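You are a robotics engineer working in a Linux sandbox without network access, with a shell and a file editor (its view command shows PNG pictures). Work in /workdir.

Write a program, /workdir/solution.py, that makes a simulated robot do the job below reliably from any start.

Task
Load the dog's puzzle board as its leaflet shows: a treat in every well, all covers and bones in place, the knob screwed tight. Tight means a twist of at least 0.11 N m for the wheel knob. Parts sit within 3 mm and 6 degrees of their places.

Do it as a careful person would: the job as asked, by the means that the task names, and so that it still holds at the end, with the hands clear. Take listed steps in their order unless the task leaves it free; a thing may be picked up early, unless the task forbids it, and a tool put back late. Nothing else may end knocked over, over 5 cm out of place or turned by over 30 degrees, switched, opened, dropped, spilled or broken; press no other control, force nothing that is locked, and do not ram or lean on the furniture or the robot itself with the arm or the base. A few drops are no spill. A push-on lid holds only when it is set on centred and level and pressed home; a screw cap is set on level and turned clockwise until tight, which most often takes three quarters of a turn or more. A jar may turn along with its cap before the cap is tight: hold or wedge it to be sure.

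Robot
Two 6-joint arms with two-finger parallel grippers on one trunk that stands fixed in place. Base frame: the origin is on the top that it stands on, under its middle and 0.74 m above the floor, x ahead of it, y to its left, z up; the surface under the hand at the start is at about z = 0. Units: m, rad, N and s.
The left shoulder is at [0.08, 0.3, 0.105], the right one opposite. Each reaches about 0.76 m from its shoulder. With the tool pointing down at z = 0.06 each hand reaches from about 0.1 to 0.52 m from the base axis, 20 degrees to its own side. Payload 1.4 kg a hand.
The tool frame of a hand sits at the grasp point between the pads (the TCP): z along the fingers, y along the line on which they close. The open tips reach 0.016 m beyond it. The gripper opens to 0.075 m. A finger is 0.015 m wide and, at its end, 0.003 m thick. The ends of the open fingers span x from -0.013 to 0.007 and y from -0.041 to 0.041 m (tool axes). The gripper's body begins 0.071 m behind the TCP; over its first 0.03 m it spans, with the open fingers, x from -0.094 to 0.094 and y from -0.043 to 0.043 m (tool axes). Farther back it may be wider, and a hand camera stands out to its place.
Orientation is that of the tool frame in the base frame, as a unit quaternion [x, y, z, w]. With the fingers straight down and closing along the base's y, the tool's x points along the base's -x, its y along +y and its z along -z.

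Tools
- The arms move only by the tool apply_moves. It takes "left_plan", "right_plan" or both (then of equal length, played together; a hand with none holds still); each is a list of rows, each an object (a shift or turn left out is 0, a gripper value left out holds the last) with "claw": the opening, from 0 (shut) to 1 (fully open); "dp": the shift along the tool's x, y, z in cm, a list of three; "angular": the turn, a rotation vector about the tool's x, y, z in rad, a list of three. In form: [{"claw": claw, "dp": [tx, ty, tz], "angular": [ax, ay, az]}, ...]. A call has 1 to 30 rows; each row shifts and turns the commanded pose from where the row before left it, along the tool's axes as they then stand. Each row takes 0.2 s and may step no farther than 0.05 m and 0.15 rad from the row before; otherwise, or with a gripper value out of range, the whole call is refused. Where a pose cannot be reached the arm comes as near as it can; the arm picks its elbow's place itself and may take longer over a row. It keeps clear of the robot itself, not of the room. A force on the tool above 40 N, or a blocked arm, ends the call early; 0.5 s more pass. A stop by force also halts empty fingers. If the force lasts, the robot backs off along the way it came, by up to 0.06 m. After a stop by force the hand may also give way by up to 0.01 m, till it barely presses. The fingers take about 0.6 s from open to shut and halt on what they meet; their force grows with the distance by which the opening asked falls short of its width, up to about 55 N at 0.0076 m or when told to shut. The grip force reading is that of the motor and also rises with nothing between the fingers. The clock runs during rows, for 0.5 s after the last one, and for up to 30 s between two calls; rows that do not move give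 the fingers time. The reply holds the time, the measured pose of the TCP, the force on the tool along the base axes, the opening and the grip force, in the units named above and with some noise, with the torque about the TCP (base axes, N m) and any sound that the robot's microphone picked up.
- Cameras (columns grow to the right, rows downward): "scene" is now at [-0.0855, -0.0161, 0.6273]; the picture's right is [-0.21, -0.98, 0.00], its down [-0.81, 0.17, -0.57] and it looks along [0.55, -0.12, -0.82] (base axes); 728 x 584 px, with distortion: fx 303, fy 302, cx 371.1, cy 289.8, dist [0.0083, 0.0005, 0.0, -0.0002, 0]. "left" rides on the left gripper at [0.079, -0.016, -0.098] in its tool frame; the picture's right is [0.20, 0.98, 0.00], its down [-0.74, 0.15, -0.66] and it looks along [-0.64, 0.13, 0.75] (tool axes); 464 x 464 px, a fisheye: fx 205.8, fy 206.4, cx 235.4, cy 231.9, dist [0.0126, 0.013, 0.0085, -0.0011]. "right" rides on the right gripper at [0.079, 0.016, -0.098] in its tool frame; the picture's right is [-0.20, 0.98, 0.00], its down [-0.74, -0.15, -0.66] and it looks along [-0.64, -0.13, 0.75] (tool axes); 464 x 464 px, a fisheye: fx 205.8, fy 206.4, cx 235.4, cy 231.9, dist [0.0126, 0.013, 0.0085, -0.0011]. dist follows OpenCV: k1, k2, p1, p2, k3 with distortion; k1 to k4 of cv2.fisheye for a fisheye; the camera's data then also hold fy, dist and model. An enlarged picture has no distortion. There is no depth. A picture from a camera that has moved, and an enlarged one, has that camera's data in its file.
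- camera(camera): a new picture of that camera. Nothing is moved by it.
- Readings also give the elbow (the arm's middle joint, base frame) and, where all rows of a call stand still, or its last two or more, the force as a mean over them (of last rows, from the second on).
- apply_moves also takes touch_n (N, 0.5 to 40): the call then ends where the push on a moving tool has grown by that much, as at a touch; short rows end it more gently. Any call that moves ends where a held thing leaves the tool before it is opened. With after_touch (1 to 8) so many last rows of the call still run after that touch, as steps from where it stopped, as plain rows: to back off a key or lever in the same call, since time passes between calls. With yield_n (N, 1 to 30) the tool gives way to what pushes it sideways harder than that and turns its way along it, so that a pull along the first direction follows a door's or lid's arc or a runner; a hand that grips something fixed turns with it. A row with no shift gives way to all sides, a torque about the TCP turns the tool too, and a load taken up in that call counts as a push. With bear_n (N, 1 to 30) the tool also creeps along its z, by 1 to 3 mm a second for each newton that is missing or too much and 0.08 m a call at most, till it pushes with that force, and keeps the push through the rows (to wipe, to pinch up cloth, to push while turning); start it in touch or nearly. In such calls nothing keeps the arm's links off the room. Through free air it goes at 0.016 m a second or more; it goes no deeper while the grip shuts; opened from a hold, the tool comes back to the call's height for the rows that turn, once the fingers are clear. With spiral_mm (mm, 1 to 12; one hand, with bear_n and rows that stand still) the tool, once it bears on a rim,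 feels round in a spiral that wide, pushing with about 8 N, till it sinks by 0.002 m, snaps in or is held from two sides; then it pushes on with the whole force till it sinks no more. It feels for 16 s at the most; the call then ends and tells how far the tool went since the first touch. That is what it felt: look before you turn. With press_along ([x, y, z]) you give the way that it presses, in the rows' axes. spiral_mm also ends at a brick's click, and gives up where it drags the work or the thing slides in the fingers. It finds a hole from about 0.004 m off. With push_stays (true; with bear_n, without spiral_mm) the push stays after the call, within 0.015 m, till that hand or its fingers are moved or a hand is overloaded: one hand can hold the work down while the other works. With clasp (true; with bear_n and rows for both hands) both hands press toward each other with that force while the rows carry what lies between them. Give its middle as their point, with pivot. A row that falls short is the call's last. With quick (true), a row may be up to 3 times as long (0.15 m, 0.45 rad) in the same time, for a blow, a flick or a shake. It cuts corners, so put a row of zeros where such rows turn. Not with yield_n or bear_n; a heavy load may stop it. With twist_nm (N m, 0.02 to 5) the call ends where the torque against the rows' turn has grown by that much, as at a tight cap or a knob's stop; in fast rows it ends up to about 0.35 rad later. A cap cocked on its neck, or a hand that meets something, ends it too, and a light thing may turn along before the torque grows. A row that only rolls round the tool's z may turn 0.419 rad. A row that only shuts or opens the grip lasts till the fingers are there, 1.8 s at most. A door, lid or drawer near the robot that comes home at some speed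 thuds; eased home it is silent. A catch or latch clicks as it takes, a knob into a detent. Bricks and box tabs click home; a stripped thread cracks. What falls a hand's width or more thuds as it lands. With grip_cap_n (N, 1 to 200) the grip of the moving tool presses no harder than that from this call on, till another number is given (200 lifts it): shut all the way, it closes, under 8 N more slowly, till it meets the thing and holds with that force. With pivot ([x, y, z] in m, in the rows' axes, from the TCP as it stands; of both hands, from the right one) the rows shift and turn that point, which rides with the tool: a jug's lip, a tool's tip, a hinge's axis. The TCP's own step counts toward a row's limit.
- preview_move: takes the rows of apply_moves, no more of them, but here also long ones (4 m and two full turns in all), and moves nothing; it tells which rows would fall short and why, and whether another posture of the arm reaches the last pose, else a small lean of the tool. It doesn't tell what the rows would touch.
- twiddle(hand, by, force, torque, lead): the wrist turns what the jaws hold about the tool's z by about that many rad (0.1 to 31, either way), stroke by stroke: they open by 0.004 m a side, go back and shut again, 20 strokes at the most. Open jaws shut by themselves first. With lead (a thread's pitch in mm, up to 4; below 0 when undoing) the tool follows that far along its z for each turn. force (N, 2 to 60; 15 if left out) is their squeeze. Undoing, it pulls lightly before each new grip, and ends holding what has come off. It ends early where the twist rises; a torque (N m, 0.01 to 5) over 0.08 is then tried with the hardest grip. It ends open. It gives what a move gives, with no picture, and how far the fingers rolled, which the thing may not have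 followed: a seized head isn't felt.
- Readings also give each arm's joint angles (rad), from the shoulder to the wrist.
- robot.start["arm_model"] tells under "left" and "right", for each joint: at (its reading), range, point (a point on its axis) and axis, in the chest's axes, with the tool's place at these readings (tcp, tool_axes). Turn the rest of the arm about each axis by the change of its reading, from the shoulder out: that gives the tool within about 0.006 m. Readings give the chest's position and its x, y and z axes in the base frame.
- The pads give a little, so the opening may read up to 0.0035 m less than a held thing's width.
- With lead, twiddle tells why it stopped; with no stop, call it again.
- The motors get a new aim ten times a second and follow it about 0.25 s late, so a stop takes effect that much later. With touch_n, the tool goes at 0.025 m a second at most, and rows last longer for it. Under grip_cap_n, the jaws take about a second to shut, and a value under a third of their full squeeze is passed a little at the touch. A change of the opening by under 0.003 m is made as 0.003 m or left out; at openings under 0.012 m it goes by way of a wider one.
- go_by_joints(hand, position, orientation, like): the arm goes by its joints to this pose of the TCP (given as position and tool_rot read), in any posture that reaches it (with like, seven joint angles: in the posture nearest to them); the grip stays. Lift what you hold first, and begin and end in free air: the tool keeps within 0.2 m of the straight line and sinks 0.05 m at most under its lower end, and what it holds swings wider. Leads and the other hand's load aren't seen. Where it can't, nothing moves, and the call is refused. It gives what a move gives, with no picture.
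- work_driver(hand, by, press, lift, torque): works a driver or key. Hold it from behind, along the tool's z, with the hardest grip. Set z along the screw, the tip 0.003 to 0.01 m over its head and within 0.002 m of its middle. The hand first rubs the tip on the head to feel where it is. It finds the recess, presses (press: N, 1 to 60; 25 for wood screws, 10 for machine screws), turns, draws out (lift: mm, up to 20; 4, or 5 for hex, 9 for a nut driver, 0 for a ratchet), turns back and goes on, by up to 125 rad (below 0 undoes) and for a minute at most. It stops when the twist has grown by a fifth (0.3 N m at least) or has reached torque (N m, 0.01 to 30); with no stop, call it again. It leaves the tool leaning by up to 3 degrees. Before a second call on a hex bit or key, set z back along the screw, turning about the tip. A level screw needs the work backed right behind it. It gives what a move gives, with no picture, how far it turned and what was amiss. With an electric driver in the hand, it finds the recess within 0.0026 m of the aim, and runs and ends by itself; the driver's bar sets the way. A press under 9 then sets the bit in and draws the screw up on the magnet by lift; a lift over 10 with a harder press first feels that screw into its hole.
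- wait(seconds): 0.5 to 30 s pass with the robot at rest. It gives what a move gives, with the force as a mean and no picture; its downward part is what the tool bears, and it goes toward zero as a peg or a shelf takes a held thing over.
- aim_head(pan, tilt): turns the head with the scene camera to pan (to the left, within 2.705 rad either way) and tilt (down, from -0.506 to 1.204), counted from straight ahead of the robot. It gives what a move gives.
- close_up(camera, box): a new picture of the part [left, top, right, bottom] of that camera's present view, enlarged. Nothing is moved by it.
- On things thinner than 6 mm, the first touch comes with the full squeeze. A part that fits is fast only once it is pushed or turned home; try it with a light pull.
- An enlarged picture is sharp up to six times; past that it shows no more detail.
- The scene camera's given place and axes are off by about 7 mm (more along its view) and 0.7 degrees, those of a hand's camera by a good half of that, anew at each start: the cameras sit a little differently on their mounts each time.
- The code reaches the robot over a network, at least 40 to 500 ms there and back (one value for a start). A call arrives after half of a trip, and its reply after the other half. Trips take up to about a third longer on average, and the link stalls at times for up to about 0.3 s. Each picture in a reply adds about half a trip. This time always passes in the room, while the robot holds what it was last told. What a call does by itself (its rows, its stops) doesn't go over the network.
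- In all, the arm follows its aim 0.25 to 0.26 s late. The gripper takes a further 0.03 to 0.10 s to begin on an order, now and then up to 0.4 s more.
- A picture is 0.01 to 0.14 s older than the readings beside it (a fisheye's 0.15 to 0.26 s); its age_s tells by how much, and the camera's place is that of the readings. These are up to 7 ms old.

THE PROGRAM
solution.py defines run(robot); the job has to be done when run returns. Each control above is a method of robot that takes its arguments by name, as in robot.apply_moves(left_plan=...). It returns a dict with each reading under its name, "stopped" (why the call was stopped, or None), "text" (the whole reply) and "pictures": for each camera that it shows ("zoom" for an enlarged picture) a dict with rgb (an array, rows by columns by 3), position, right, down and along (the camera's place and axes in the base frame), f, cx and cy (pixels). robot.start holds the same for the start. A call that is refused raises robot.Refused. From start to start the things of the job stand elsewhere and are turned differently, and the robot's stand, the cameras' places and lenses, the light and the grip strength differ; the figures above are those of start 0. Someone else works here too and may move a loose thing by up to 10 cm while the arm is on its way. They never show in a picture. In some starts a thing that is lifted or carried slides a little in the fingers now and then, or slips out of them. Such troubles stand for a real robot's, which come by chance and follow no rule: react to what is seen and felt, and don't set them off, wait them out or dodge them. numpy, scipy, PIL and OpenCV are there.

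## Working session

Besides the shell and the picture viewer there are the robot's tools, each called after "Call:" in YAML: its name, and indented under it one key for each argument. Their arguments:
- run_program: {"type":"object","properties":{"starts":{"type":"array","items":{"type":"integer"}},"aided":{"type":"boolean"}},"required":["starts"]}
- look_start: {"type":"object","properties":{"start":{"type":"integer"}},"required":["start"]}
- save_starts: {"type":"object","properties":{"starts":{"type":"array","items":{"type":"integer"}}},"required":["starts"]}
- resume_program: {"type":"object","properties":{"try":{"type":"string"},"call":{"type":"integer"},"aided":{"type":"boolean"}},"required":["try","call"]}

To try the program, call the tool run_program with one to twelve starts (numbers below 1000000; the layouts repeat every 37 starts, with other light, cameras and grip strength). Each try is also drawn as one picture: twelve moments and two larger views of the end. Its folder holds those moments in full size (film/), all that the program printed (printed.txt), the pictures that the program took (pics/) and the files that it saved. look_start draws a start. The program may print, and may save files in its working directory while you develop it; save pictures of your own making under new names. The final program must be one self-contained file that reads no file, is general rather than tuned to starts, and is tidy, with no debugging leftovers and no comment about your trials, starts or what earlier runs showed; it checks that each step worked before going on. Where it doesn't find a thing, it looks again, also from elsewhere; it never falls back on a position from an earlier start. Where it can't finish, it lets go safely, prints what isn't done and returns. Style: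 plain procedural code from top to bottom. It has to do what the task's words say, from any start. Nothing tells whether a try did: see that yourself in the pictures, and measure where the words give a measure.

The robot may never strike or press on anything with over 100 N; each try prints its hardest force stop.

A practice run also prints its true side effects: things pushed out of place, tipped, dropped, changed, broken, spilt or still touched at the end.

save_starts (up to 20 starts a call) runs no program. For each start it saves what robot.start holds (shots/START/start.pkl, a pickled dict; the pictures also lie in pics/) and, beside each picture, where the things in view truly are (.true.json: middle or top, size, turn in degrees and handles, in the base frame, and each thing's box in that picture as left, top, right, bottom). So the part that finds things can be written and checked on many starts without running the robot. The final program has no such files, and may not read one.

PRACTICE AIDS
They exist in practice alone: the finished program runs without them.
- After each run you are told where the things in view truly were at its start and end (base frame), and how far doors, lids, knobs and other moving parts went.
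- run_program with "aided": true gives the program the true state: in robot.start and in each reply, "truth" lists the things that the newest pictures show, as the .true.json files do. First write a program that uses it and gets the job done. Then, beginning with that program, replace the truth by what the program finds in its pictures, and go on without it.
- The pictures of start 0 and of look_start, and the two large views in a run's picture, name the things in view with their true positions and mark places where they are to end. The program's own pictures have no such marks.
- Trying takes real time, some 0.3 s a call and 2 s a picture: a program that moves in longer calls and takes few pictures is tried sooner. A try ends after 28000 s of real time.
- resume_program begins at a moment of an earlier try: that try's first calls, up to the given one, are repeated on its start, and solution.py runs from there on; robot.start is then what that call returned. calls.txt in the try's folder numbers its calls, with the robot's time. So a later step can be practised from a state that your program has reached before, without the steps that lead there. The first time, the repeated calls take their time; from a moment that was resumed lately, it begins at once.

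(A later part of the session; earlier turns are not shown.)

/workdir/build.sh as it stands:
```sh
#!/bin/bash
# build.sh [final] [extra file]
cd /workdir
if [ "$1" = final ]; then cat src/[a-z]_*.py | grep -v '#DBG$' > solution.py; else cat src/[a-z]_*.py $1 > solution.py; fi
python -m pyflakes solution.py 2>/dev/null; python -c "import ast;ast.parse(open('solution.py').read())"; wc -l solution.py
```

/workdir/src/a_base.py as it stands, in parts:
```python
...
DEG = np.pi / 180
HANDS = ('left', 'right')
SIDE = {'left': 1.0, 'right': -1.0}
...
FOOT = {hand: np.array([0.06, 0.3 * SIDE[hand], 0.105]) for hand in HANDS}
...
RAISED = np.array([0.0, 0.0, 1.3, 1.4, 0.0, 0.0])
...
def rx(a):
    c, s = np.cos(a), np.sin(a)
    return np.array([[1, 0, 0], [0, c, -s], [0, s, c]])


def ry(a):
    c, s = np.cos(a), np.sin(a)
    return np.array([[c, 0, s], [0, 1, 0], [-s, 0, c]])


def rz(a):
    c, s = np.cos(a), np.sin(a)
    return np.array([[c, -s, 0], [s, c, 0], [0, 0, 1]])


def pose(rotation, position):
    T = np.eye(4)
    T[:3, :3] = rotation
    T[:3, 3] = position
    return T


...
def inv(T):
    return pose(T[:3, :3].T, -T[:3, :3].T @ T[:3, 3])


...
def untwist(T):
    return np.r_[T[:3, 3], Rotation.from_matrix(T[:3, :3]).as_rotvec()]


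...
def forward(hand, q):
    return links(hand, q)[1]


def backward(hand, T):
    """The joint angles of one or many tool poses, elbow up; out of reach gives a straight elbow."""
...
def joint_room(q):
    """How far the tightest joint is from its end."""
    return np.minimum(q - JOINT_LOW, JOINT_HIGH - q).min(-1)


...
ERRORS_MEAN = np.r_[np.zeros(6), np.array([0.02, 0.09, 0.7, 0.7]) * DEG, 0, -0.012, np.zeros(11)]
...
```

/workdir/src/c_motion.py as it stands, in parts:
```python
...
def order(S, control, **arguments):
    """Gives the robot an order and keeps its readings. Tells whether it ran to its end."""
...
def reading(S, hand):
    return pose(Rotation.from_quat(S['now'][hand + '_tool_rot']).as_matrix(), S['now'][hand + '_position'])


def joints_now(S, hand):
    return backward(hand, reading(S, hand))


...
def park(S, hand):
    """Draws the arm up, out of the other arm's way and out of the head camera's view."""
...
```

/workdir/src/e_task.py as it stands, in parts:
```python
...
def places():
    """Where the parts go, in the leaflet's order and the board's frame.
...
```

Call:
run_program:
  starts: [10]
  aided: true

```text
start 10: the program ran to its end; ended at 9 s after 8 calls; force stops 0; side effects: none; picture: runs/019_start10/film.png
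truly, at the start (base frame, m): puzzle board middle [0.36, 0.01, 0.033], turned -90.0 degrees; dog treat middle [0.311, 0.275, 0.01], turned -77.0 degrees; dog treat middle [0.351, 0.312, 0.01], turned -54.0 degrees; dog treat middle [0.339, 0.366, 0.01], turned -31.0 degrees; dog treat middle [0.286, 0.382, 0.01], turned -8.0 degrees; dog treat middle [0.246, 0.344, 0.01], turned 15.0 degrees; dog treat middle [0.259, 0.291, 0.01], turned 38.0 degrees; dog treat middle [0.299, 0.328, 0.01], turned 61.0 degrees; puzzle wheel middle [0.578, -0.328, 0.011], turned -94.0 degrees; hiding cup middle [0.523, -0.088, 0.021], turned 85.0 degrees; hiding cup middle [0.516, 0.339, 0.021], turned 169.0 degrees; puzzle slider middle [0.314, -0.334, 0.014], turned -62.0 degrees; locking bone middle [0.44, -0.224, 0.011], turned -176.0 degrees; puzzle slider middle [0.179, -0.146, 0.014], turned 60.0 degrees; locking bone middle [0.412, -0.429, 0.011], turned -35.0 degrees; wheel knob middle [0.234, -0.302, 0.011], turned 86.0 degrees
truly, at the end (base frame, m): puzzle board middle [0.36, 0.01, 0.033], turned -90.0 degrees; dog treat middle [0.311, 0.275, 0.01], turned -77.0 degrees; dog treat middle [0.351, 0.312, 0.01], turned -54.0 degrees; dog treat middle [0.339, 0.366, 0.01], turned -31.0 degrees; dog treat middle [0.286, 0.382, 0.01], turned -8.0 degrees; dog treat middle [0.246, 0.344, 0.01], turned 15.0 degrees; dog treat middle [0.259, 0.291, 0.01], turned 38.0 degrees; dog treat middle [0.299, 0.328, 0.01], turned 61.0 degrees; puzzle wheel middle [0.578, -0.328, 0.011], turned -94.0 degrees; hiding cup middle [0.523, -0.088, 0.021], turned 85.0 degrees; hiding cup middle [0.516, 0.339, 0.021], turned 169.0 degrees; puzzle slider middle [0.314, -0.334, 0.014], turned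 -62.0 degrees; locking bone middle [0.44, -0.224, 0.011], turned -176.0 degrees; puzzle slider middle [0.179, -0.146, 0.014], turned 60.0 degrees; locking bone middle [0.412, -0.429, 0.011], turned -35.0 degrees; wheel knob middle [0.234, -0.302, 0.011], turned 86.0 degrees
, 'centre': [0.36, 0.01, 0.033], 'size': [0.33, 0.17, 0.067], 'yaw': -90.0, 'tilt': 0, 'foot_top_z': [0.0, 0.067]}, {'name': 'dog treat', 'centre': [0.311, 0.275, 0.01], 'size': [0.022, 0.022, 0.012], 'yaw': -77.0, 'tilt': 0, 'foot_top_z': [0.004, 0.016]}, {'name': 'dog treat', 'centre': [0.351, 0.312, 0.01], 'size': [0.022, 0.022, 0.012], 'yaw': -54.0, 'tilt': 0, 'foot_top_z': [0.004, 0.016]}, {'name': 'dog treat', 'centre': [0.339, 0.366, 0.01], 'size': [0.022, 0.022, 0.012], 'yaw': -31.0, 'tilt': 0, 'foot_top_z': [0.004, 0.016]}, {'name': 'dog treat', 'centre': [0.286, 0.382, 0.01], 'size': [0.022, 0.022, 0.012], 'yaw': -8.0, 'tilt': 0, 'foot_top_z': [0.004, 0.016]}, {'name': 'dog treat', 'centre': [0.246, 0.344, 0.01], 'size': [0.022, 0.022, 0.012], 'yaw': 15.0, 'tilt': 0, 'foot_top_z': [0.004, 0.016]}, {'name': 'dog treat', 'centre': [0.259, 0.291, 0.01], 'size': [0.022, 0.022, 0.012], 'yaw': 38.0, 'tilt': 0, 'foot_top_z': [0.004, 0.016]}, {'name': 'dog treat', 'centre': [0.299, 0.328, 0.01], 'size': [0.022, 0.022, 0.012], 'yaw': 61.0, 'tilt': 0, 'foot_top_z': [0.004, 0.016]}, {'name': 'puzzle wheel', 'centre': [0.578, -0.328, 0.011], 'size': [0.124, 0.124, 0.022], 'yaw': -94.0, 'tilt': 0, 'foot_top_z': [0.0, 0.022]}, {'name': 'hiding cup', 'centre': [0.523, -0.088, 0.021], 'size': [0.044, 0.044, 0.041], 'yaw': 85.0, 'tilt': 0, 'foot_top_z': [0.0, 0.041]}, {'name': 'hiding cup', 'centre': [0.516, 0.339, 0.021], 'size': [0.044, 0.044, 0.041], 'yaw': 169.0, 'tilt': 0, 'foot_top_z': [0.0, 0.041]},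 {'name': 'puzzle slider', 'centre': [0.314, -0.334, 0.014], 'size': [0.04, 0.046, 0.027], 'yaw': -62.0, 'tilt': 0, 'foot_top_z': [0.0, 0.027]}, {'name': 'locking bone', 'centre': [0.44, -0.224, 0.011], 'size': [0.039, 0.051, 0.022], 'yaw': -176.0, 'tilt': 0, 'foot_top_z': [0.0, 0.022]}, {'name': 'puzzle slider', 'centre': [0.179, -0.146, 0.014], 'size': [0.04, 0.046, 0.027], 'yaw': 60.0, 'tilt': 0, 'foot_top_z': [0.0, 0.027]}, {'name': 'locking bone', 'centre': [0.412, -0.429, 0.011], 'size': [0.039, 0.051, 0.022], 'yaw': -35.0, 'tilt': 0, 'foot_top_z': [0.0, 0.022]}, {'name': 'wheel knob', 'centre': [0.234, -0.302, 0.011], 'size': [0.032, 0.032, 0.021], 'yaw': 86.0, 'tilt': 0, 'foot_top_z': [0.0, 0.021]}]}
right hand would fall short: row 1, 2, 3, 4, 5 (row 1: joint 4 at its end (1 is at the shoulder); short by 0.281 m and 1.326 rad; no clear posture reaches the last pose from here; it does with the tool turned by [-0.087, 0.244, 0.0] rad about the base axes)
```

```bash
cd /workdir && grep -o "^left.*\] {'\|^right.*\] {'\|^left hand.*\|^right hand.*" runs/019_start10/printed.txt | cut -c1-420; head -c 600 runs/019_start10/printed.txt
```

```text
left (0.246, 0.344) 16 0 [ 0.24 -0.33  2.53  0.67  0.06  0.23] {'
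left hand would fall short: row 3, 4, 5 (row 3: the arm would meet the robot's body; short by 0.007 m and 0.0 rad; no clear posture reaches the last pose from here; it does with the tool turned by [-0.244, 0.0, -0.07] rad about the base axes)
left (0.246, 0.344) -16 0 [ 0.16  0.23  2.11  1.07 -0.04  0.15] {'
left (0.246, 0.344) 0 0 [ 0.19 -0.04  2.32  0.86  0.    0.19] {'
left (0.088, -0.002) 16 30 [-1.49  0.21  1.94  1.11 -0.25 -2.03] {'
left hand would fall short: row 1, 2, 3, 4, 5 (row 1: joint 4 at its end (1 is at the shoulder); short by 0.394 m and 1.012 rad; another posture of the arm reaches the last pose)
right (0.14, -0.181) 0 108 [ 1.18 -0.32  2.49  0.97 -0.   -0.71] {'
right (0.14, -0.181) 0 -72 [ 0.69 -0.58  2.62  1.09  0.    1.95] {'
right hand would fall short: row 1, 2, 3, 4, 5 (row 1: joint 4 at its end (1 is at the shoulder); short by 0.281 m and 1.326 rad; no clear posture reaches the last pose from here; it does with the tool turned by [-0.087, 0.244, 0.0] rad about the base axes)
left (0.246, 0.344) 16 0 [ 0.24 -0.33  2.53  0.67  0.06  0.23] {'stopped': None, 'left hand would fall short': "row 3, 4, 5 (row 3: the arm would meet the robot's body; short by 0.007 m and 0.0 rad; no clear posture reaches the last pose from here; it does with the tool turned by [-0.244, 0.0, -0.07] rad about the base axes)", 'truth': [{'name': 'puzzle board', 'centre': [0.36, 0.01, 0.033], 'size': [0.33, 0.17, 0.067], 'yaw': -90.0, 'tilt': 0, 'foot_top_z': [0.0, 0.067]}, {'name': 'dog treat', 'centre': [0.311, 0.275, 0.01], 'size': [0.022, 0.022, 0.012], 'yaw': -77.0, 'tilt': 0, 'foot_top_z'
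```

```bash
cd /workdir && cat > dev/exp8.py <<'EOF'


def run(robot):
    import re
    S = dict(robot=robot, now=robot.start, errors={hand: ERRORS_MEAN.copy() for hand in HANDS}, places=places(),
             board=None, parts=[], held=None, out=None, tight=False, dice=np.random.default_rng(0))
    for hand in HANDS:
        park(S, hand)
    order(S, 'aim_head', pan=0.0, tilt=1.0)
    dice = np.random.default_rng(int(abs(robot.start['left_position'][0]) * 1e4)); out = []
    for hand in HANDS:
        s = SIDE[hand]
        def tool(v): return pose(rz(v[3]) @ ry(np.pi - v[4]) @ rx(v[5]), v[:3])
        for n in range(260):
            while True:
                if n % 2: r, a = dice.uniform(0.08, 0.26), dice.uniform(-2, 1.7) * s; xy = FOOT[hand][:2] + r * np.array([np.cos(a), np.sin(a)])
                else: xy = [dice.uniform(0.04, 0.24), dice.uniform(-0.3, 0.15) * s]
                v = np.r_[xy, dice.uniform(0.015, 0.13), dice.uniform(-np.pi, np.pi), dice.uniform(-35, 35) * DEG, 0]
                q = backward(hand, tool(v))
                if joint_room(q) > 0.08: break
            q0 = joints_now(S, hand)
            path = list(np.linspace(q0, np.r_[q[0], RAISED[1:4], q[4:]], 4)[1:]) + list(np.linspace(np.r_[q[0], RAISED[1:4], q[4:]], q, 5)[1:])
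            while len(path) < 26:
                w = v + dice.normal(0, 1, 6) * [0.015, 0.015, 0.015, 0.2, 0.1, 0]
                q = backward(hand, tool(w))
                if joint_room(q) > 0.08 and 0.012 < w[2] < 0.14 and abs(w[4]) < 37 * DEG and abs(q - path[-1]).max() < 0.5: v = w; path.append(q)
            Ts = [forward(hand, q) for q in path]; rows = []
            for A, B in zip([reading(S, hand)] + Ts, Ts):
                st = untwist(inv(A) @ B); rows.append({'dp': (100 * st[:3]).tolist(), 'angular': st[3:].tolist()})
            try: r = robot.preview_move(**{hand + '_plan': rows})
            except robot.Refused as e: out.append((hand, path, 'refused ' + str(e))); continue
            out.append((hand, path, r.get(hand + ' hand would fall short')))
    pickle.dump(out, open('previews.pkl', 'wb'))
EOF
./build.sh dev/exp8.py
```

```text
2034 solution.py
```

Call:
run_program:
  starts: [10,1]
  aided: true

```text
start 10: the program ran to its end; ended at 45 s after 523 calls; force stops 0; side effects: none; picture: runs/020_start10/film.png
truly, at the start (base frame, m): puzzle board middle [0.36, 0.01, 0.033], turned -90.0 degrees; dog treat middle [0.311, 0.275, 0.01], turned -77.0 degrees; dog treat middle [0.351, 0.312, 0.01], turned -54.0 degrees; dog treat middle [0.339, 0.366, 0.01], turned -31.0 degrees; dog treat middle [0.286, 0.382, 0.01], turned -8.0 degrees; dog treat middle [0.246, 0.344, 0.01], turned 15.0 degrees; dog treat middle [0.259, 0.291, 0.01], turned 38.0 degrees; dog treat middle [0.299, 0.328, 0.01], turned 61.0 degrees; puzzle wheel middle [0.578, -0.328, 0.011], turned -94.0 degrees; hiding cup middle [0.523, -0.088, 0.021], turned 85.0 degrees; hiding cup middle [0.516, 0.339, 0.021], turned 169.0 degrees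; puzzle slider middle [0.314, -0.334, 0.014], turned -62.0 degrees; locking bone middle [0.44, -0.224, 0.011], turned -176.0 degrees; puzzle slider middle [0.179, -0.146, 0.014], turned 60.0 degrees; locking bone middle [0.412, -0.429, 0.011], turned -35.0 degrees; wheel knob middle [0.234, -0.302, 0.011], turned 86.0 degrees
truly, at the end (base frame, m): puzzle board middle [0.36, 0.01, 0.033], turned -90.0 degrees; dog treat middle [0.311, 0.275, 0.01], turned -77.0 degrees; dog treat middle [0.351, 0.312, 0.01], turned -54.0 degrees; dog treat middle [0.339, 0.366, 0.01], turned -31.0 degrees; dog treat middle [0.286, 0.382, 0.01], turned -8.0 degrees; dog treat middle [0.246, 0.344, 0.01], turned 15.0 degrees; dog treat middle [0.259, 0.291, 0.01], turned 38.0 degrees; dog treat middle [0.299, 0.328, 0.01], turned 61.0 degrees; puzzle wheel middle [0.578, -0.328, 0.011], turned -94.0 degrees; hiding cup middle [0.523, -0.088, 0.021], turned 85.0 degrees; hiding cup middle [0.516, 0.339, 0.021], turned 169.0 degrees; puzzle slider middle [0.314, -0.334, 0.014], turned -62.0 degrees; locking bone middle [0.44, -0.224, 0.011], turned -176.0 degrees; puzzle slider middle [0.179, -0.146, 0.014], turned 60.0 degrees; locking bone middle [0.412, -0.429, 0.011], turned -35.0 degrees; wheel knob middle [0.234, -0.302, 0.011], turned 86.0 degrees

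start 1: the program ran to its end; ended at 37 s after 523 calls; force stops 0; side effects: none; picture: runs/020_start1/film.png
truly, at the start (base frame, m): puzzle board middle [0.322, -0.038, 0.033], turned -90.0 degrees; dog treat middle [0.307, 0.195, 0.01], turned -92.0 degrees; dog treat middle [0.355, 0.221, 0.01], turned -69.0 degrees; dog treat middle [0.357, 0.276, 0.01], turned -46.0 degrees; dog treat middle [0.31, 0.305, 0.01], turned -23.0 degrees; dog treat middle [0.262, 0.279, 0.01], turned 0.0 degrees; dog treat middle [0.26, 0.224, 0.01], turned 23.0 degrees; dog treat middle [0.308, 0.25, 0.01], turned 46.0 degrees; puzzle wheel middle [0.475, -0.416, 0.011], turned 99.0 degrees; hiding cup middle [0.458, 0.187, 0.021], turned 163.0 degrees; hiding cup middle [0.187, 0.082, 0.021], turned -124.0 degrees; puzzle slider middle [0.153, -0.044, 0.014], turned -144.0 degrees; locking bone middle [0.14, -0.181, 0.011], turned 108.0 degrees; puzzle slider middle [0.469, -0.014, 0.014], turned 45.0 degrees; locking bone middle [0.233, -0.28, 0.011], turned 129.0 degrees; wheel knob middle [0.478, -0.228, 0.011], turned -73.0 degrees
truly, at the end (base frame, m): puzzle board middle [0.322, -0.038, 0.033], turned -90.0 degrees; dog treat middle [0.307, 0.195, 0.01], turned -92.0 degrees; dog treat middle [0.355, 0.221, 0.01], turned -69.0 degrees; dog treat middle [0.357, 0.276, 0.01], turned -46.0 degrees; dog treat middle [0.31, 0.305, 0.01], turned -23.0 degrees; dog treat middle [0.262, 0.279, 0.01], turned 0.0 degrees; dog treat middle [0.26, 0.224, 0.01], turned 23.0 degrees; dog treat middle [0.308, 0.25, 0.01], turned 46.0 degrees; puzzle wheel middle [0.475, -0.416, 0.011], turned 99.0 degrees; hiding cup middle [0.458, 0.187, 0.021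], turned 163.0 degrees; hiding cup middle [0.187, 0.082, 0.021], turned -124.0 degrees; puzzle slider middle [0.153, -0.044, 0.014], turned -144.0 degrees; locking bone middle [0.14, -0.181, 0.011], turned 108.0 degrees; puzzle slider middle [0.469, -0.014, 0.014], turned 45.0 degrees; locking bone middle [0.233, -0.28, 0.011], turned 129.0 degrees; wheel knob middle [0.478, -0.228, 0.011], turned -73.0 degrees
```

```bash
cd /workdir && ls && wc -l src/* && cat build.sh && cat src/a_base.py
```

```text
build.sh
dev
pics
resume.sh
runs
shots
solution.py
src
start0
tools_layout.py
  306 src/a_base.py
  504 src/b_vision.py
  253 src/c_motion.py
  350 src/d_look.py
  588 src/e_task.py
 2001 total
#!/bin/bash
# build.sh [final] [extra file]
cd /workdir
if [ "$1" = final ]; then cat src/[a-z]_*.py | grep -v '#DBG$' > solution.py; else cat src/[a-z]_*.py $1 > solution.py; fi
python -m pyflakes solution.py 2>/dev/null; python -c "import ast;ast.parse(open('solution.py').read())"; wc -l solution.py
"""Loads the dog's puzzle board in the leaflet's order: treats, wheel, knob, cups, sliders, bones.

The head camera finds the board and the parts. Each arm learns the error of its own readings
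by looking at the board. Every part is measured with the hand camera before it is gripped,
again in the fingers above its place, and once more after it has been let go.

Poses are 4 x 4 matrices, lengths are in m. The board's frame lies in the middle of its top,
x from the wheel to the sliders, y the way the sliders are pushed. A part's frame lies in the
middle of its underside.
"""
import cv2
import numpy as np
from scipy import ndimage
from scipy.optimize import least_squares
from scipy.spatial.transform import Rotation
import os, pickle, time  #DBG

MM = 0.001
DEG = np.pi / 180
HANDS = ('left', 'right')
SIDE = {'left': 1.0, 'right': -1.0}

# The board and the tray.
BOARD_HALF = np.array([165, 85]) * MM
BOARD_TOP = 33 * MM
POST = np.array([-92, 0]) * MM
POST_TOP = 34 * MM
RECESS = 7 * MM
RAIL_TOP = 3.4 * MM
WELL_RADIUS = 15 * MM
WHEEL_WELLS = [POST + 38 * MM * np.array([np.cos(a), np.sin(a)]) for a in (90 * DEG, 210 * DEG, 330 * DEG)]
SEATS = [np.array([8, y]) * MM for y in (42, -42)]
TRACKS = [68 * MM, 126 * MM]
SLIDER_WELLS = [np.array([x, 26 * MM]) for x in TRACKS]
WELLS = [(well, 14 * MM) for well in WHEEL_WELLS] + [(well, 21 * MM) for well in SEATS + SLIDER_WELLS]
TRACK_MOUTH = -27 * MM
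TRACK_END = 26.5 * MM
KNOB_ON = 30.5 * MM
KNOB_HOME = 23 * MM
THREAD_PITCH = 1.25 * MM
TIGHT = 0.2
TRAY_HALF = np.array([100, 95]) * MM
TRAY_FLOOR = 4 * MM
TRAY_RIM = 10 * MM

# The parts. radius and height bound a part, and rough is how far its outline may stray. width is what
# the fingers hold, tip how far above its underside their ends then lie, and force their squeeze.
# period is the turn that leaves it the same (0: round).
PARTS = {
    'treat': dict(count=7, radius=11 * MM, height=12 * MM, rough=0.5 * MM, width=21.5 * MM, tip=4.5 * MM, force=6, period=0),
    'wheel': dict(count=1, radius=62 * MM, height=22 * MM, rough=0.3 * MM, width=26 * MM, tip=9 * MM, force=25, period=2 * np.pi),
    'knob': dict(count=1, radius=16 * MM, height=21 * MM, rough=0.5 * MM, width=31 * MM, tip=4 * MM, force=20, period=0),
    'cup': dict(count=2, radius=22 * MM, height=41 * MM, rough=0.2 * MM, width=40 * MM, tip=18 * MM, force=12, period=0),
    'slider': dict(count=2, radius=30 * MM, height=27 * MM, rough=0.25 * MM, width=16 * MM, tip=14 * MM, force=20, period=np.pi),
    'bone': dict(count=2, radius=28 * MM, height=22 * MM, rough=0.25 * MM, width=50 * MM, tip=11.5 * MM, force=20, period=np.pi),
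}

# The share of a part's outline that has to fit a picture, and the share that leaves no doubt.
GOOD_FIT = 0.5
CLOSE_FIT = 0.7

# The arms.
FOOT = {hand: np.array([0.06, 0.3 * SIDE[hand], 0.105]) for hand in HANDS}
JOINT_LOW = np.array([-2.5, -1.535, 0.55, -1.535, -1.535, -2.059])
JOINT_HIGH = np.array([2.5, 2.059, 3.054, 1.535, 1.535, 2.059])
PARKED = np.array([0.0, -0.6, 1.3, 1.0, 0.0, 0.0])
RAISED = np.array([0.0, 0.0, 1.3, 1.4, 0.0, 0.0])
DRAWN_IN = np.array([0.0, 1.7, 1.44])
WRIST_TO_TCP = np.array([44, 0, 166.3]) * MM
FINGER_END = 16 * MM
FULL_OPENING = 75 * MM

# A finger's sections in mm: z, from x, to x, thickness.
FINGER = ((16, -7, 6, 3), (8, -13, 7, 4), (0, -19, 7, 5), (-10, -26, 8, 6), (-20, -33, 8, 8), (-45, -52, 8, 18))

# The part of the table that is searched and mapped.
MAP_X, MAP_Y, MAP_CELL = (0.0, 0.75), (-0.8, 0.8), 5 * MM


class Unfinished(Exception):
    """The job can't be taken any further."""


def log(*words):  #DBG
    with open('log.txt', 'a') as f, np.printoptions(suppress=True, linewidth=250):  #DBG
        print(*[np.round(w, 2) if isinstance(w, (np.ndarray, float)) else w for w in words], file=f)  #DBG
def keep(S, tag, pic, **more):  #DBG
    raw = dict(pic['raw']); raw['rgb'] = cv2.imencode('.jpg', raw['rgb'], [cv2.IMWRITE_JPEG_QUALITY, 97, cv2.IMWRITE_JPEG_SAMPLING_FACTOR, cv2.IMWRITE_JPEG_SAMPLING_FACTOR_444])[1]  #DBG
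    with open('kept.pkl', 'ab') as f: pickle.dump(dict(tag=tag, raw=raw, gains=pic['gains'], pose=pic['pose'], board_pose=pic.get('board_pose'), near_fingers=pic.get('near_fingers'), hand=pic.get('hand'), opening=pic.get('opening'), tool=pic.get('tool'), n=pic['n'], time=S['now']['time_s'], **more), f)  #DBG
    log('        [', tag, pic['n'], ']') if tag in ('held', 'check', 'near', 'spot') and more.get('fit', 1) < 0.65 else None  #DBG
def versus(S, kind, T):  #DBG
    things = [t for t in S['now'].get('truth', []) if t['name'].endswith(kind)]  #DBG
    if not things: return np.r_[T[:3, 3] / MM, yaw_of(T) / DEG].round(1)  #DBG
    t = min(things, key=lambda t: distance(T[:2, 3], t['centre']))  #DBG
    z = BOARD_TOP if kind == 'board' else t['foot_top_z'][0]  #DBG
    return 'vs ' + str(np.r_[(T[:3, 3] - [*t['centre'][:2], z]) / MM, wrap(yaw_of(T) - t['yaw'] * DEG, PARTS.get(kind, {'period': 2 * np.pi})['period']) / DEG].round(1).tolist())  #DBG
def resumed(S):  #DBG
    import zlib, base64; old = pickle.loads(zlib.decompress(base64.b64decode(RESUME))); old.pop('places', None); S.update(old)  #DBG
    for part in S['parts']:  #DBG
        if part['place']: part['place'] = next(p for p in S['places'] if p['name'] == part['place']['name'])  #DBG
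        if part['place'] and part['kind'] == 'knob': S['tight'] = True  #DBG
RESUME = None  #DBG
def checkpoint(S, name):  #DBG
    n = S['calls'] + S['pics'] + 1; log(name, 'time', S['now']['time_s'], 'call', n)  #DBG
    state = {k: v for k, v in S.items() if k not in ('robot', 'now', 'lenses')}  #DBG
    state['now'] = {k: v for k, v in S['now'].items() if k != 'pictures'}  #DBG
    state['lenses'] = {k: {**v, 'rgb': np.broadcast_to(np.uint8(0), v['rgb'].shape)} for k, v in S['lenses'].items()}  #DBG
    import zlib; os.makedirs('states', exist_ok=True); open(f'states/{n}', 'wb').write(zlib.compress(pickle.dumps(state)))  #DBG
#DBG
#DBG
# ---------------------------------------------------------------- geometry

def rx(a):
    c, s = np.cos(a), np.sin(a)
    return np.array([[1, 0, 0], [0, c, -s], [0, s, c]])


def ry(a):
    c, s = np.cos(a), np.sin(a)
    return np.array([[c, 0, s], [0, 1, 0], [-s, 0, c]])


def rz(a):
    c, s = np.cos(a), np.sin(a)
    return np.array([[c, -s, 0], [s, c, 0], [0, 0, 1]])


def pose(rotation, position):
    T = np.eye(4)
    T[:3, :3] = rotation
    T[:3, 3] = position
    return T


def shift(x, y, z):
    return pose(np.eye(3), [x, y, z])


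def raised(T, height):
    return shift(0, 0, height) @ T


def upright(xy, z, yaw=0.0):
    return pose(rz(yaw), [xy[0], xy[1], z])


def turned(T, angle):
    return T @ upright((0, 0), 0, angle)


def inv(T):
    return pose(T[:3, :3].T, -T[:3, :3].T @ T[:3, 3])


def apply(T, points):
    return points @ T[:3, :3].T + T[:3, 3]


def spread_out(poses, points):
    """The same points at each of many poses."""
    return points @ np.swapaxes(poses[:, :3, :3], 1, 2) + poses[:, None, :3, 3]


def local(T, xy):
    """Level places in the frame of an upright pose."""
    return (xy - T[:2, 3]) @ T[:2, :2]


def twist(v):
    """The pose of a shift v[:3] and a rotation vector v[3:]."""
    return pose(cv2.Rodrigues(np.array(v[3:], float))[0], v[:3])


def untwist(T):
    return np.r_[T[:3, 3], Rotation.from_matrix(T[:3, :3]).as_rotvec()]


def yaw_of(T):
    return np.arctan2(T[1, 0] - T[0, 1], T[0, 0] + T[1, 1])


def lean_of(T):
    return np.arccos(np.clip(T[2, 2], -1, 1))


def wrap(angle, period=2 * np.pi):
    return (angle + period / 2) % period - period / 2 if period else 0.0


def apart(A, B):
    """The level distance between two poses."""
    return float(np.hypot(*(A[:2, 3] - B[:2, 3])))


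def distance(xy, centre):
    return np.hypot(xy[..., 0] - centre[0], xy[..., 1] - centre[1])


def ramp(value, zero, one):
    return np.clip((value - zero) / (one - zero), 0, 1)


def ring(radius, z=0.0, centre=(0.0, 0.0), count=48):
    a = np.arange(count) * 2 * np.pi / count
    return np.c_[centre[0] + radius * np.cos(a), centre[1] + radius * np.sin(a), np.full(count, z)]


def box(x, y, z):
    return np.array([[a, b, c] for a in x for b in y for c in z], float)


# ---------------------------------------------------------------- arm model

def links(hand, q, flaws=np.zeros(7)):
    """The joints as (point, axis) and the tool's pose. flaws: small tilts and link length errors."""
    R = rx(flaws[0]) @ ry(flaws[1]) @ rz(q[0])
    p = FOOT[hand] + R @ [0.02, 0, 0]
    joints = [(FOOT[hand], R[:, 2]), (p, R[:, 1])]
    R = R @ rx(flaws[2]) @ ry(q[1])
    p = p + R @ [0, 0, 0.264 + flaws[3]]
    joints.append((p, R[:, 1]))
    R = R @ rx(flaws[4]) @ ry(q[2])
    p = p + R @ [-0.06, 0, 0.245 + flaws[5]]
    joints.append((p, R[:, 1]))
    R = R @ ry(q[3])
    p = p + R @ [0, 0, 0.074]
    joints.append((p, R[:, 0]))
    R = R @ rx(q[4]) @ ry(flaws[6]) @ rz(q[5])
    joints.append((p, R[:, 2]))
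    return joints, pose(R, p + R @ WRIST_TO_TCP)


def forward(hand, q):
    return links(hand, q)[1]


def backward(hand, T):
    """The joint angles of one or many tool poses, elbow up; out of reach gives a straight elbow."""
    R = T[..., :3, :3]
    x, y, z = np.moveaxis(T[..., :3, 3] - R @ WRIST_TO_TCP - FOOT[hand], -1, 0)
    swing = np.arctan2(y, x)
    c, s = np.cos(swing), np.sin(swing)
    beside = c[..., None] * R[..., 1, :] - s[..., None] * R[..., 0, :]
    pitch = np.arctan2(c * R[..., 0, 2] + s * R[..., 1, 2], R[..., 2, 2]) % (2 * np.pi)
    r = np.hypot(x, y) - 0.02 - 0.074 * np.sin(pitch)
    z = z - 0.074 * np.cos(pitch)
    upper, fore = 0.264, np.hypot(0.06, 0.245)
    bend = np.arccos(np.clip((r * r + z * z - upper ** 2 - fore ** 2) / (2 * upper * fore), -1, 1))
    shoulder = np.arctan2(r, z) - np.arctan2(fore * np.sin(bend), upper + fore * np.cos(bend))
    elbow = bend + np.arctan2(0.06, 0.245)
    return np.stack([swing, shoulder, elbow, pitch - shoulder - elbow,
                     -np.arcsin(np.clip(beside[..., 2], -1, 1)), np.arctan2(beside[..., 0], beside[..., 1])], -1)


def joint_room(q):
    """How far the tightest joint is from its end."""
    return np.minimum(q - JOINT_LOW, JOINT_HIGH - q).min(-1)


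# An arm's errors: 6 joint offsets, 4 joint compliances, 7 flaws, 6 for the camera's mount.
ERRORS_MEAN = np.r_[np.zeros(6), np.array([0.02, 0.09, 0.7, 0.7]) * DEG, 0, -0.012, np.zeros(11)]
ERRORS_SPREAD = np.r_[np.array([1.5, 1.0, 1.0, 3, 3, 3]) * DEG, np.array([0.03, 0.06, 0.25, 0.2]) * DEG,
                      0.005, 0.007, 0.004, 0.001, 0.003, 0.0015, 0.003, [0.005] * 3, [0.5 * DEG] * 3]


def loads(hand, q):
    """The torque of the arm's weight on the four joints that bend under it."""
    joints, tool = links(hand, q)
    p = [point for point, _ in joints]
    masses = np.array([1.2, 1.0, 0.85, 0.7])
    centres = np.array([(p[1] + p[2]) / 2, (p[2] + p[3]) / 2, 0.25 * p[3] + 0.75 * p[4],
                        apply(tool, np.array([-0.03, 0, -0.09]))])
    torques = []
    for k, (point, axis) in enumerate(joints[1:5]):
        arm = masses[k:] @ (centres[k:] - point)
        torques.append(9.8 * (arm[0] * axis[1] - arm[1] * axis[0]))
    return np.array(torques)


def true_tool(hand, errors, q, load=None):
    """Where the tool truly is when the joints read q."""
    bent = q + errors[:6]
    bent[1:5] += errors[6:10] * (loads(hand, q) if load is None else load)
    return links(hand, bent, errors[10:17])[1]


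def mount(hand, errors):
    """The hand camera's pose in the tool's frame."""
    s = SIDE[hand]
    along, right = np.array([-0.6427, 0.1336 * s, 0.7544]), np.array([0.2029 * s, 0.9792, 0])
    axes = Rotation.from_matrix(np.c_[right, np.cross(along, right), along]).as_matrix()
    return pose(axes, [0.0785, -0.016 * s, -0.098]) @ twist(errors[17:])


def joints_for(S, hand, T, rounds=3):
    """The joint readings at which the tool truly has the pose T."""
    errors = S['errors'][hand]
    wanted = backward(hand, T)
    q = wanted - errors[:6]
    for _ in range(rounds):
        if q[2] < JOINT_LOW[2] - 0.15:
            break
        q = q + wanted - backward(hand, true_tool(hand, errors, q))
    return q
```

```bash
cd /workdir && cat src/c_motion.py
```

```text
# ---------------------------------------------------------------- what is in the way

def finger(side, opening):
    """Points on a finger in the tool's frame."""
    return np.array([(x, side * (opening / MM / 2 + y), z) for z, x_from, x_to, thick in FINGER
                     for x in np.linspace(x_from, x_to, 4) for y in (0, thick)]) * MM


def hand_points(hand, opening):
    """Points on the hand in the tool's frame, and the extra room that each has to stand for."""
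    fingers = np.vstack([finger(side, opening) for side in (-1, 1)])
    body = np.vstack([box(np.linspace(-94, 10, 6), np.linspace(-43, 43, 5), [-71]), box([-94], (-43, 43), [-105]),
                      box((40, 62, 79, 95), np.array([-17, 0, 17]) - 16 * SIDE[hand], (-76, -115)),
                      box((-84, -4), (-40, 40), (-166, -240))]) * MM
    return np.vstack([fingers, body]), np.r_[np.zeros(len(fingers)), np.full(len(body), 12 * MM)]


def ground(S, xy, margin=0.0):
    """The height of table, tray and board at places in the base frame."""
    height = np.maximum(BOARD_TOP + relief(local(S['board'], xy), margin), 0)
    beyond = (abs(local(S['tray'], xy)) - TRAY_HALF).max(-1) - margin
    return np.maximum(height, np.where(beyond > 0, 0, np.where(beyond > -12 * MM - 2 * margin, TRAY_RIM, TRAY_FLOOR)))


def skyline(S, xy, margin, skip=None):
    """The height of all known things but the part skip, each taken as wider by margin."""
    height = ground(S, xy, margin)
    for part in S['parts']:
        if part is not skip:
            shape = PARTS[part['kind']]
            T = part['pose']
            off = distance(xy, T[:2, 3]) - margin
            steps = [(shape['radius'], shape['height'])]
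            if part['kind'] in ('wheel', 'slider'):
                steps = [(shape['radius'], 9 * MM), (shape['width'] / 2, shape['height'])]
            for radius, top in steps:
                height = np.where(off < radius, np.maximum(height, T[2, 3] + top), height)
    return height


def intrusion(S, hand, points):
    """For each set of points, how deep it reaches over other people's things or into the robot's own room."""
    xy, z = points[..., :2], points[..., 2]
    cells = (xy - [MAP_X[0], MAP_Y[0]]) / MAP_CELL
    strange = sample(S['clutter'], cells[..., ::-1]) + 15 * MM
    other = FOOT['left' if hand == 'right' else 'right']
    parked = 0.075 - np.hypot(np.maximum(xy[..., 0] - np.where(z > 0.3, 0.28, other[0]), 0), xy[..., 1] - other[1])
    own = 0.065 - distance(xy, FOOT[hand])
    mast = 0.05 - np.hypot(xy[..., 0] - 0.01 + 0.2 * z, xy[..., 1])
    return np.maximum(np.max([strange, 3 * parked, 3 * own, 3 * mast], 0).max(-1), 0)


def wall_gap(S, hand, q, points):
    """For each posture, with its points on the hand, how far hand and elbow stay from the table's two ends."""
    elbow = 0.02 + 0.264 * np.sin(q[:, 1]) - 0.06 * np.maximum(np.cos(q[:, 1] + q[:, 2]), 0) - 0.045
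    corners = FOOT[hand][1] + (elbow * np.sin(q[:, 0]))[:, None] + np.cos(q[:, :1]) * [-0.045, 0.045]
    y = np.hstack([corners, points[..., 1]])
    return np.minimum(y - S['walls'][0], S['walls'][1] - y).min(1)


def strain(S, hand, tools, opening, rise, skip=None, caution=1.0):
    """How awkward each of many tool poses is, with a lift by rise; inf where it can't be had."""
    offsets = S['errors'][hand][:6]
    q = backward(hand, tools)
    room = np.minimum(joint_room(q - offsets), joint_room(backward(hand, raised(tools, rise)) - offsets))
    able = room > 0.06 * caution
    cost = np.where(able, 8 * np.maximum(0.2 - room, 0), np.inf)
    if able.any():
        points, extra = hand_points(hand, opening)
        points = spread_out(tools[able], points)
        for margin, price in ((1.5 * MM * caution, 5), (4 * MM, 0.7), (9 * MM, 0.5)):
            gap = (points[..., 2] - skyline(S, points[..., :2], margin + extra, skip) - extra / 2).min(1)
            cost[able] += price * np.clip((2 * MM - gap) / (2 * MM), 0, 1 if price < 1 else 5)
            if price > 1 and caution == 1:
                cost[able] += np.where(gap < 0.5 * MM, np.inf, 0)
        depth = intrusion(S, hand, points)
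        gap = wall_gap(S, hand, q[able], points)
        cost[able] += np.where((depth > 0.06) | (gap < 8 * MM * caution), np.inf, depth / (6 * MM) + 3 * ramp(gap, 0.03, 0))
    return cost


# ---------------------------------------------------------------- moving an arm

def order(S, control, **arguments):
    """Gives the robot an order and keeps its readings. Tells whether it ran to its end."""
    S['now'] = getattr(S['robot'], control)(**arguments)
    if S['now']['stopped']: log('   STOPPED', control, S['now']['time_s'], S['now']['stopped'])  #DBG
    if 'sound' in S['now']['text'] or 'heard' in S['now']['text']: log('   TEXT', [l for l in S['now']['text'].split('\n') if 'sound' in l or 'heard' in l])  #DBG
    S['calls'] = S.get('calls', 0) + 1  #DBG
    return not S['now']['stopped']


def reading(S, hand):
    return pose(Rotation.from_quat(S['now'][hand + '_tool_rot']).as_matrix(), S['now'][hand + '_position'])


def joints_now(S, hand):
    return backward(hand, reading(S, hand))


def tool_now(S, hand):
    return true_tool(hand, S['errors'][hand], joints_now(S, hand))


def jaws(S, hand, opening, force=200):
    """Opens or shuts the fingers and gives the width at which they stand."""
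    rows = [{'claw': float(np.clip(opening / FULL_OPENING, 0, 1))}, {'dp': [0, 0, 0]}]
    order(S, 'apply_moves', grip_cap_n=force, **{hand + '_plan': rows})
    return S['now'][hand + '_grip_width']


def follow(S, hand, path, opening=None, aim=None, **options):
    """Takes the arm through a list of joint readings, a row for each, and lets it come to rest.

    aim is the posture that the arm was last told to take, if something has kept it from there."""
    poses = [reading(S, hand) if aim is None else forward(hand, aim)] + [forward(hand, q) for q in path]
    rows = []
    for before, after in zip(poses, poses[1:]):
        step = untwist(inv(before) @ after)
        pieces = int(max(np.linalg.norm(step[:3]) / 0.048, np.linalg.norm(step[3:]) / 0.145)) + 1
        for k in range(pieces):
            turned = twist(step * k / pieces)[:3, :3]
            rows.append({'dp': (100 * step[:3] @ turned / pieces).tolist(), 'angular': (step[3:] / pieces).tolist()})
    rows += [{'dp': [0, 0, 0]}, {'dp': [0, 0, 0]}]
    if opening is not None:
        rows[0]['claw'] = float(min(opening / FULL_OPENING, 1))
    return all(order(S, 'apply_moves', **{hand + '_plan': rows[k:k + 30]}, **options) for k in range(0, len(rows), 30))


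def lines(S, hand, corners, pace):
    """Joint readings, pace apart, that take the tool in straight lines through a list of poses."""
    path = []
    for start, end in zip([tool_now(S, hand)] + corners, corners):
        step = untwist(inv(start) @ end)
        count = int(max(np.linalg.norm(step[:3]) / pace, np.linalg.norm(step[3:]) / 0.1)) + 1
        path += [joints_for(S, hand, start @ twist(step * (k + 1) / count)) for k in range(count)]
    return list(np.clip(path, JOINT_LOW, JOINT_HIGH))


def straight(S, hand, T, pace=10 * MM, **options):
    return follow(S, hand, lines(S, hand, [T], pace), **options)


def press(S, hand, corners, pace=2.5 * MM):
    """Aims the tool at poses that it may be kept from, then eases off where it has got to."""
    path = lines(S, hand, corners, pace)
    if follow(S, hand, path):
        log('      pressed', (tool_now(S, hand)[:3, 3] - corners[-1][:3, 3]) / MM, S['now'][hand + '_contact_force'])  #DBG
        follow(S, hand, [joints_now(S, hand)], aim=path[-1])


def settle(S, hand, T, within=0.7 * MM, tries=4):
    """Moves the tool to the pose T and takes out what the joints' friction leaves. Tells whether the way was free."""
    lead = np.zeros(3)
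    for _ in range(tries):
        if not straight(S, hand, T):
            return False
        now = tool_now(S, hand)
        log('      settle', (now[:3, 3] - T[:3, 3]) / MM, untwist(inv(T) @ now)[3:] / DEG)  #DBG
        if apart(now, T) < within and abs(now[2, 3] - T[2, 3]) < max(within, 1 * MM):
            break
        lead += T[:3, 3] - now[:3, 3]
        if np.linalg.norm(lead) > 11 * MM:
            log('   BLOCKED', lead / MM, S['now'][hand + '_contact_force'])  #DBG
            follow(S, hand, [joints_now(S, hand)], aim=joints_for(S, hand, shift(*lead) @ now))
            return False
    return True


def through(hand, corners):
    """Joint readings, a row apart, that lead gently from each of a list of postures to the next."""
    path = []
    for a, b in zip(corners, corners[1:]):
        poses = [forward(hand, q) for q in np.linspace(a, b, 5)]
        steps = np.array([untwist(inv(A) @ B) for A, B in zip(poses, poses[1:])])
        count = int(5 * max(np.linalg.norm(steps[:, :3], axis=1).max() / 0.045,
                            np.linalg.norm(steps[:, 3:], axis=1).max() / 0.14)) + 1
        t = np.arange(1, count + 1) / count
        path += [a + (b - a) * share for share in t - 0.04 * np.sin(2 * np.pi * t)]
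    return path


def above(S, hand, T, height):
    """The joint readings that put the tool that high over the pose T, leaning outward where they must."""
    T = raised(T, height)
    outward = np.arctan2(*(T[1::-1, 3] - FOOT[hand][1::-1]))
    postures = []
    for lean in np.arange(0, 40, 3) * DEG:
        R = rz(outward) @ ry(-lean) @ rz(-outward) @ T[:3, :3]
        postures.append(joints_for(S, hand, pose(R, T[:3, 3])))
        if joint_room(postures[-1]) > 0.03:
            break
    return np.clip(max(postures, key=joint_room), JOINT_LOW + 0.02, JOINT_HIGH - 0.02)


def lifted(S, hand, q, height):
    """The posture q with the tool brought up to at least that height."""
    T = true_tool(hand, S['errors'][hand], q)
    return q if T[2, 3] >= height else above(S, hand, T, height - T[2, 3])


def travel(S, hand, goal, opening=None):
    """Takes the arm to the joint readings goal, as low as is safe for the hand and what it holds."""
    if S['out'] not in (None, hand):
        park(S, S['out'])
    S['out'] = hand
    part = S['held']
    points, extra = hand_points(hand, opening or S['now'][hand + '_grip_width'])
    if part:
        rim = apply(inv(part['grip']), ring(PARTS[part['kind']]['radius'], count=16))
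        points, extra = np.vstack([points, rim]), np.r_[extra, np.full(len(rim), 10 * MM)]
    start = joints_now(S, hand)
    best = (np.inf, None)
    for drawn_in in (0.0, 0.5, 1.0):
        for height in np.arange(0.06, 0.2, 0.015):
            a, b = lifted(S, hand, start, height), lifted(S, hand, goal, height)
            inner = [np.r_[q[0], q[1:4] + drawn_in * (DRAWN_IN - q[1:4]), q[4:]] for q in (a, b)]
            corners = [start]
            for q in (a, *inner, b, goal):
                if abs(q - corners[-1]).max() > 1e-6:
                    corners.append(q)
            postures = np.vstack([np.linspace(p, q, int(abs(q - p).max() / 0.08) + 2)
                                  for p, q in zip(corners, corners[1:] or corners)])
            swept = spread_out(np.array([true_tool(hand, S['errors'][hand], q, np.full(4, 1.0)) for q in postures]), points)
            gap = swept[..., 2] - np.maximum(skyline(S, swept[..., :2], 12 * MM + extra, part), PARTS['cup']['height'])
            shortfall = np.maximum(18 * MM - gap.min(1), 0) + intrusion(S, hand, swept)
            shortfall += 3 * np.maximum(20 * MM - wall_gap(S, hand, postures, swept), 0)
            unavoidable = np.maximum(shortfall[0] - 5 * MM * np.arange(len(postures)),
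                                     shortfall[-1] - 5 * MM * np.arange(len(postures))[::-1])
            risk = np.maximum(shortfall - np.maximum(unavoidable, 0), 0).max()
            cost = risk + 0.02 * height + 0.004 * drawn_in
            if cost < best[0]:
                best = (cost, corners, risk, height, drawn_in)
            if risk == 0:
                break
        if best[2] == 0:
            break
    log('    travel', hand, 'risk', best[2] / MM, 'height', best[3], 'in', best[4])  #DBG
    done = follow(S, hand, through(hand, best[1]), opening)
    log('      miss', (reading(S, hand)[:3, 3] - forward(hand, goal)[:3, 3]) / MM, (joints_now(S, hand) - goal) / DEG)  #DBG
    return done


def park(S, hand):
    """Draws the arm up, out of the other arm's way and out of the head camera's view."""
    S['out'] = None
    for _ in range(3):
        start = joints_now(S, hand)
        if abs(start - PARKED).max() < 0.08:
            break
        follow(S, hand, through(hand, [start, lifted(S, hand, start, 0.14), np.r_[start[0], RAISED[1:]], RAISED, PARKED]))
```

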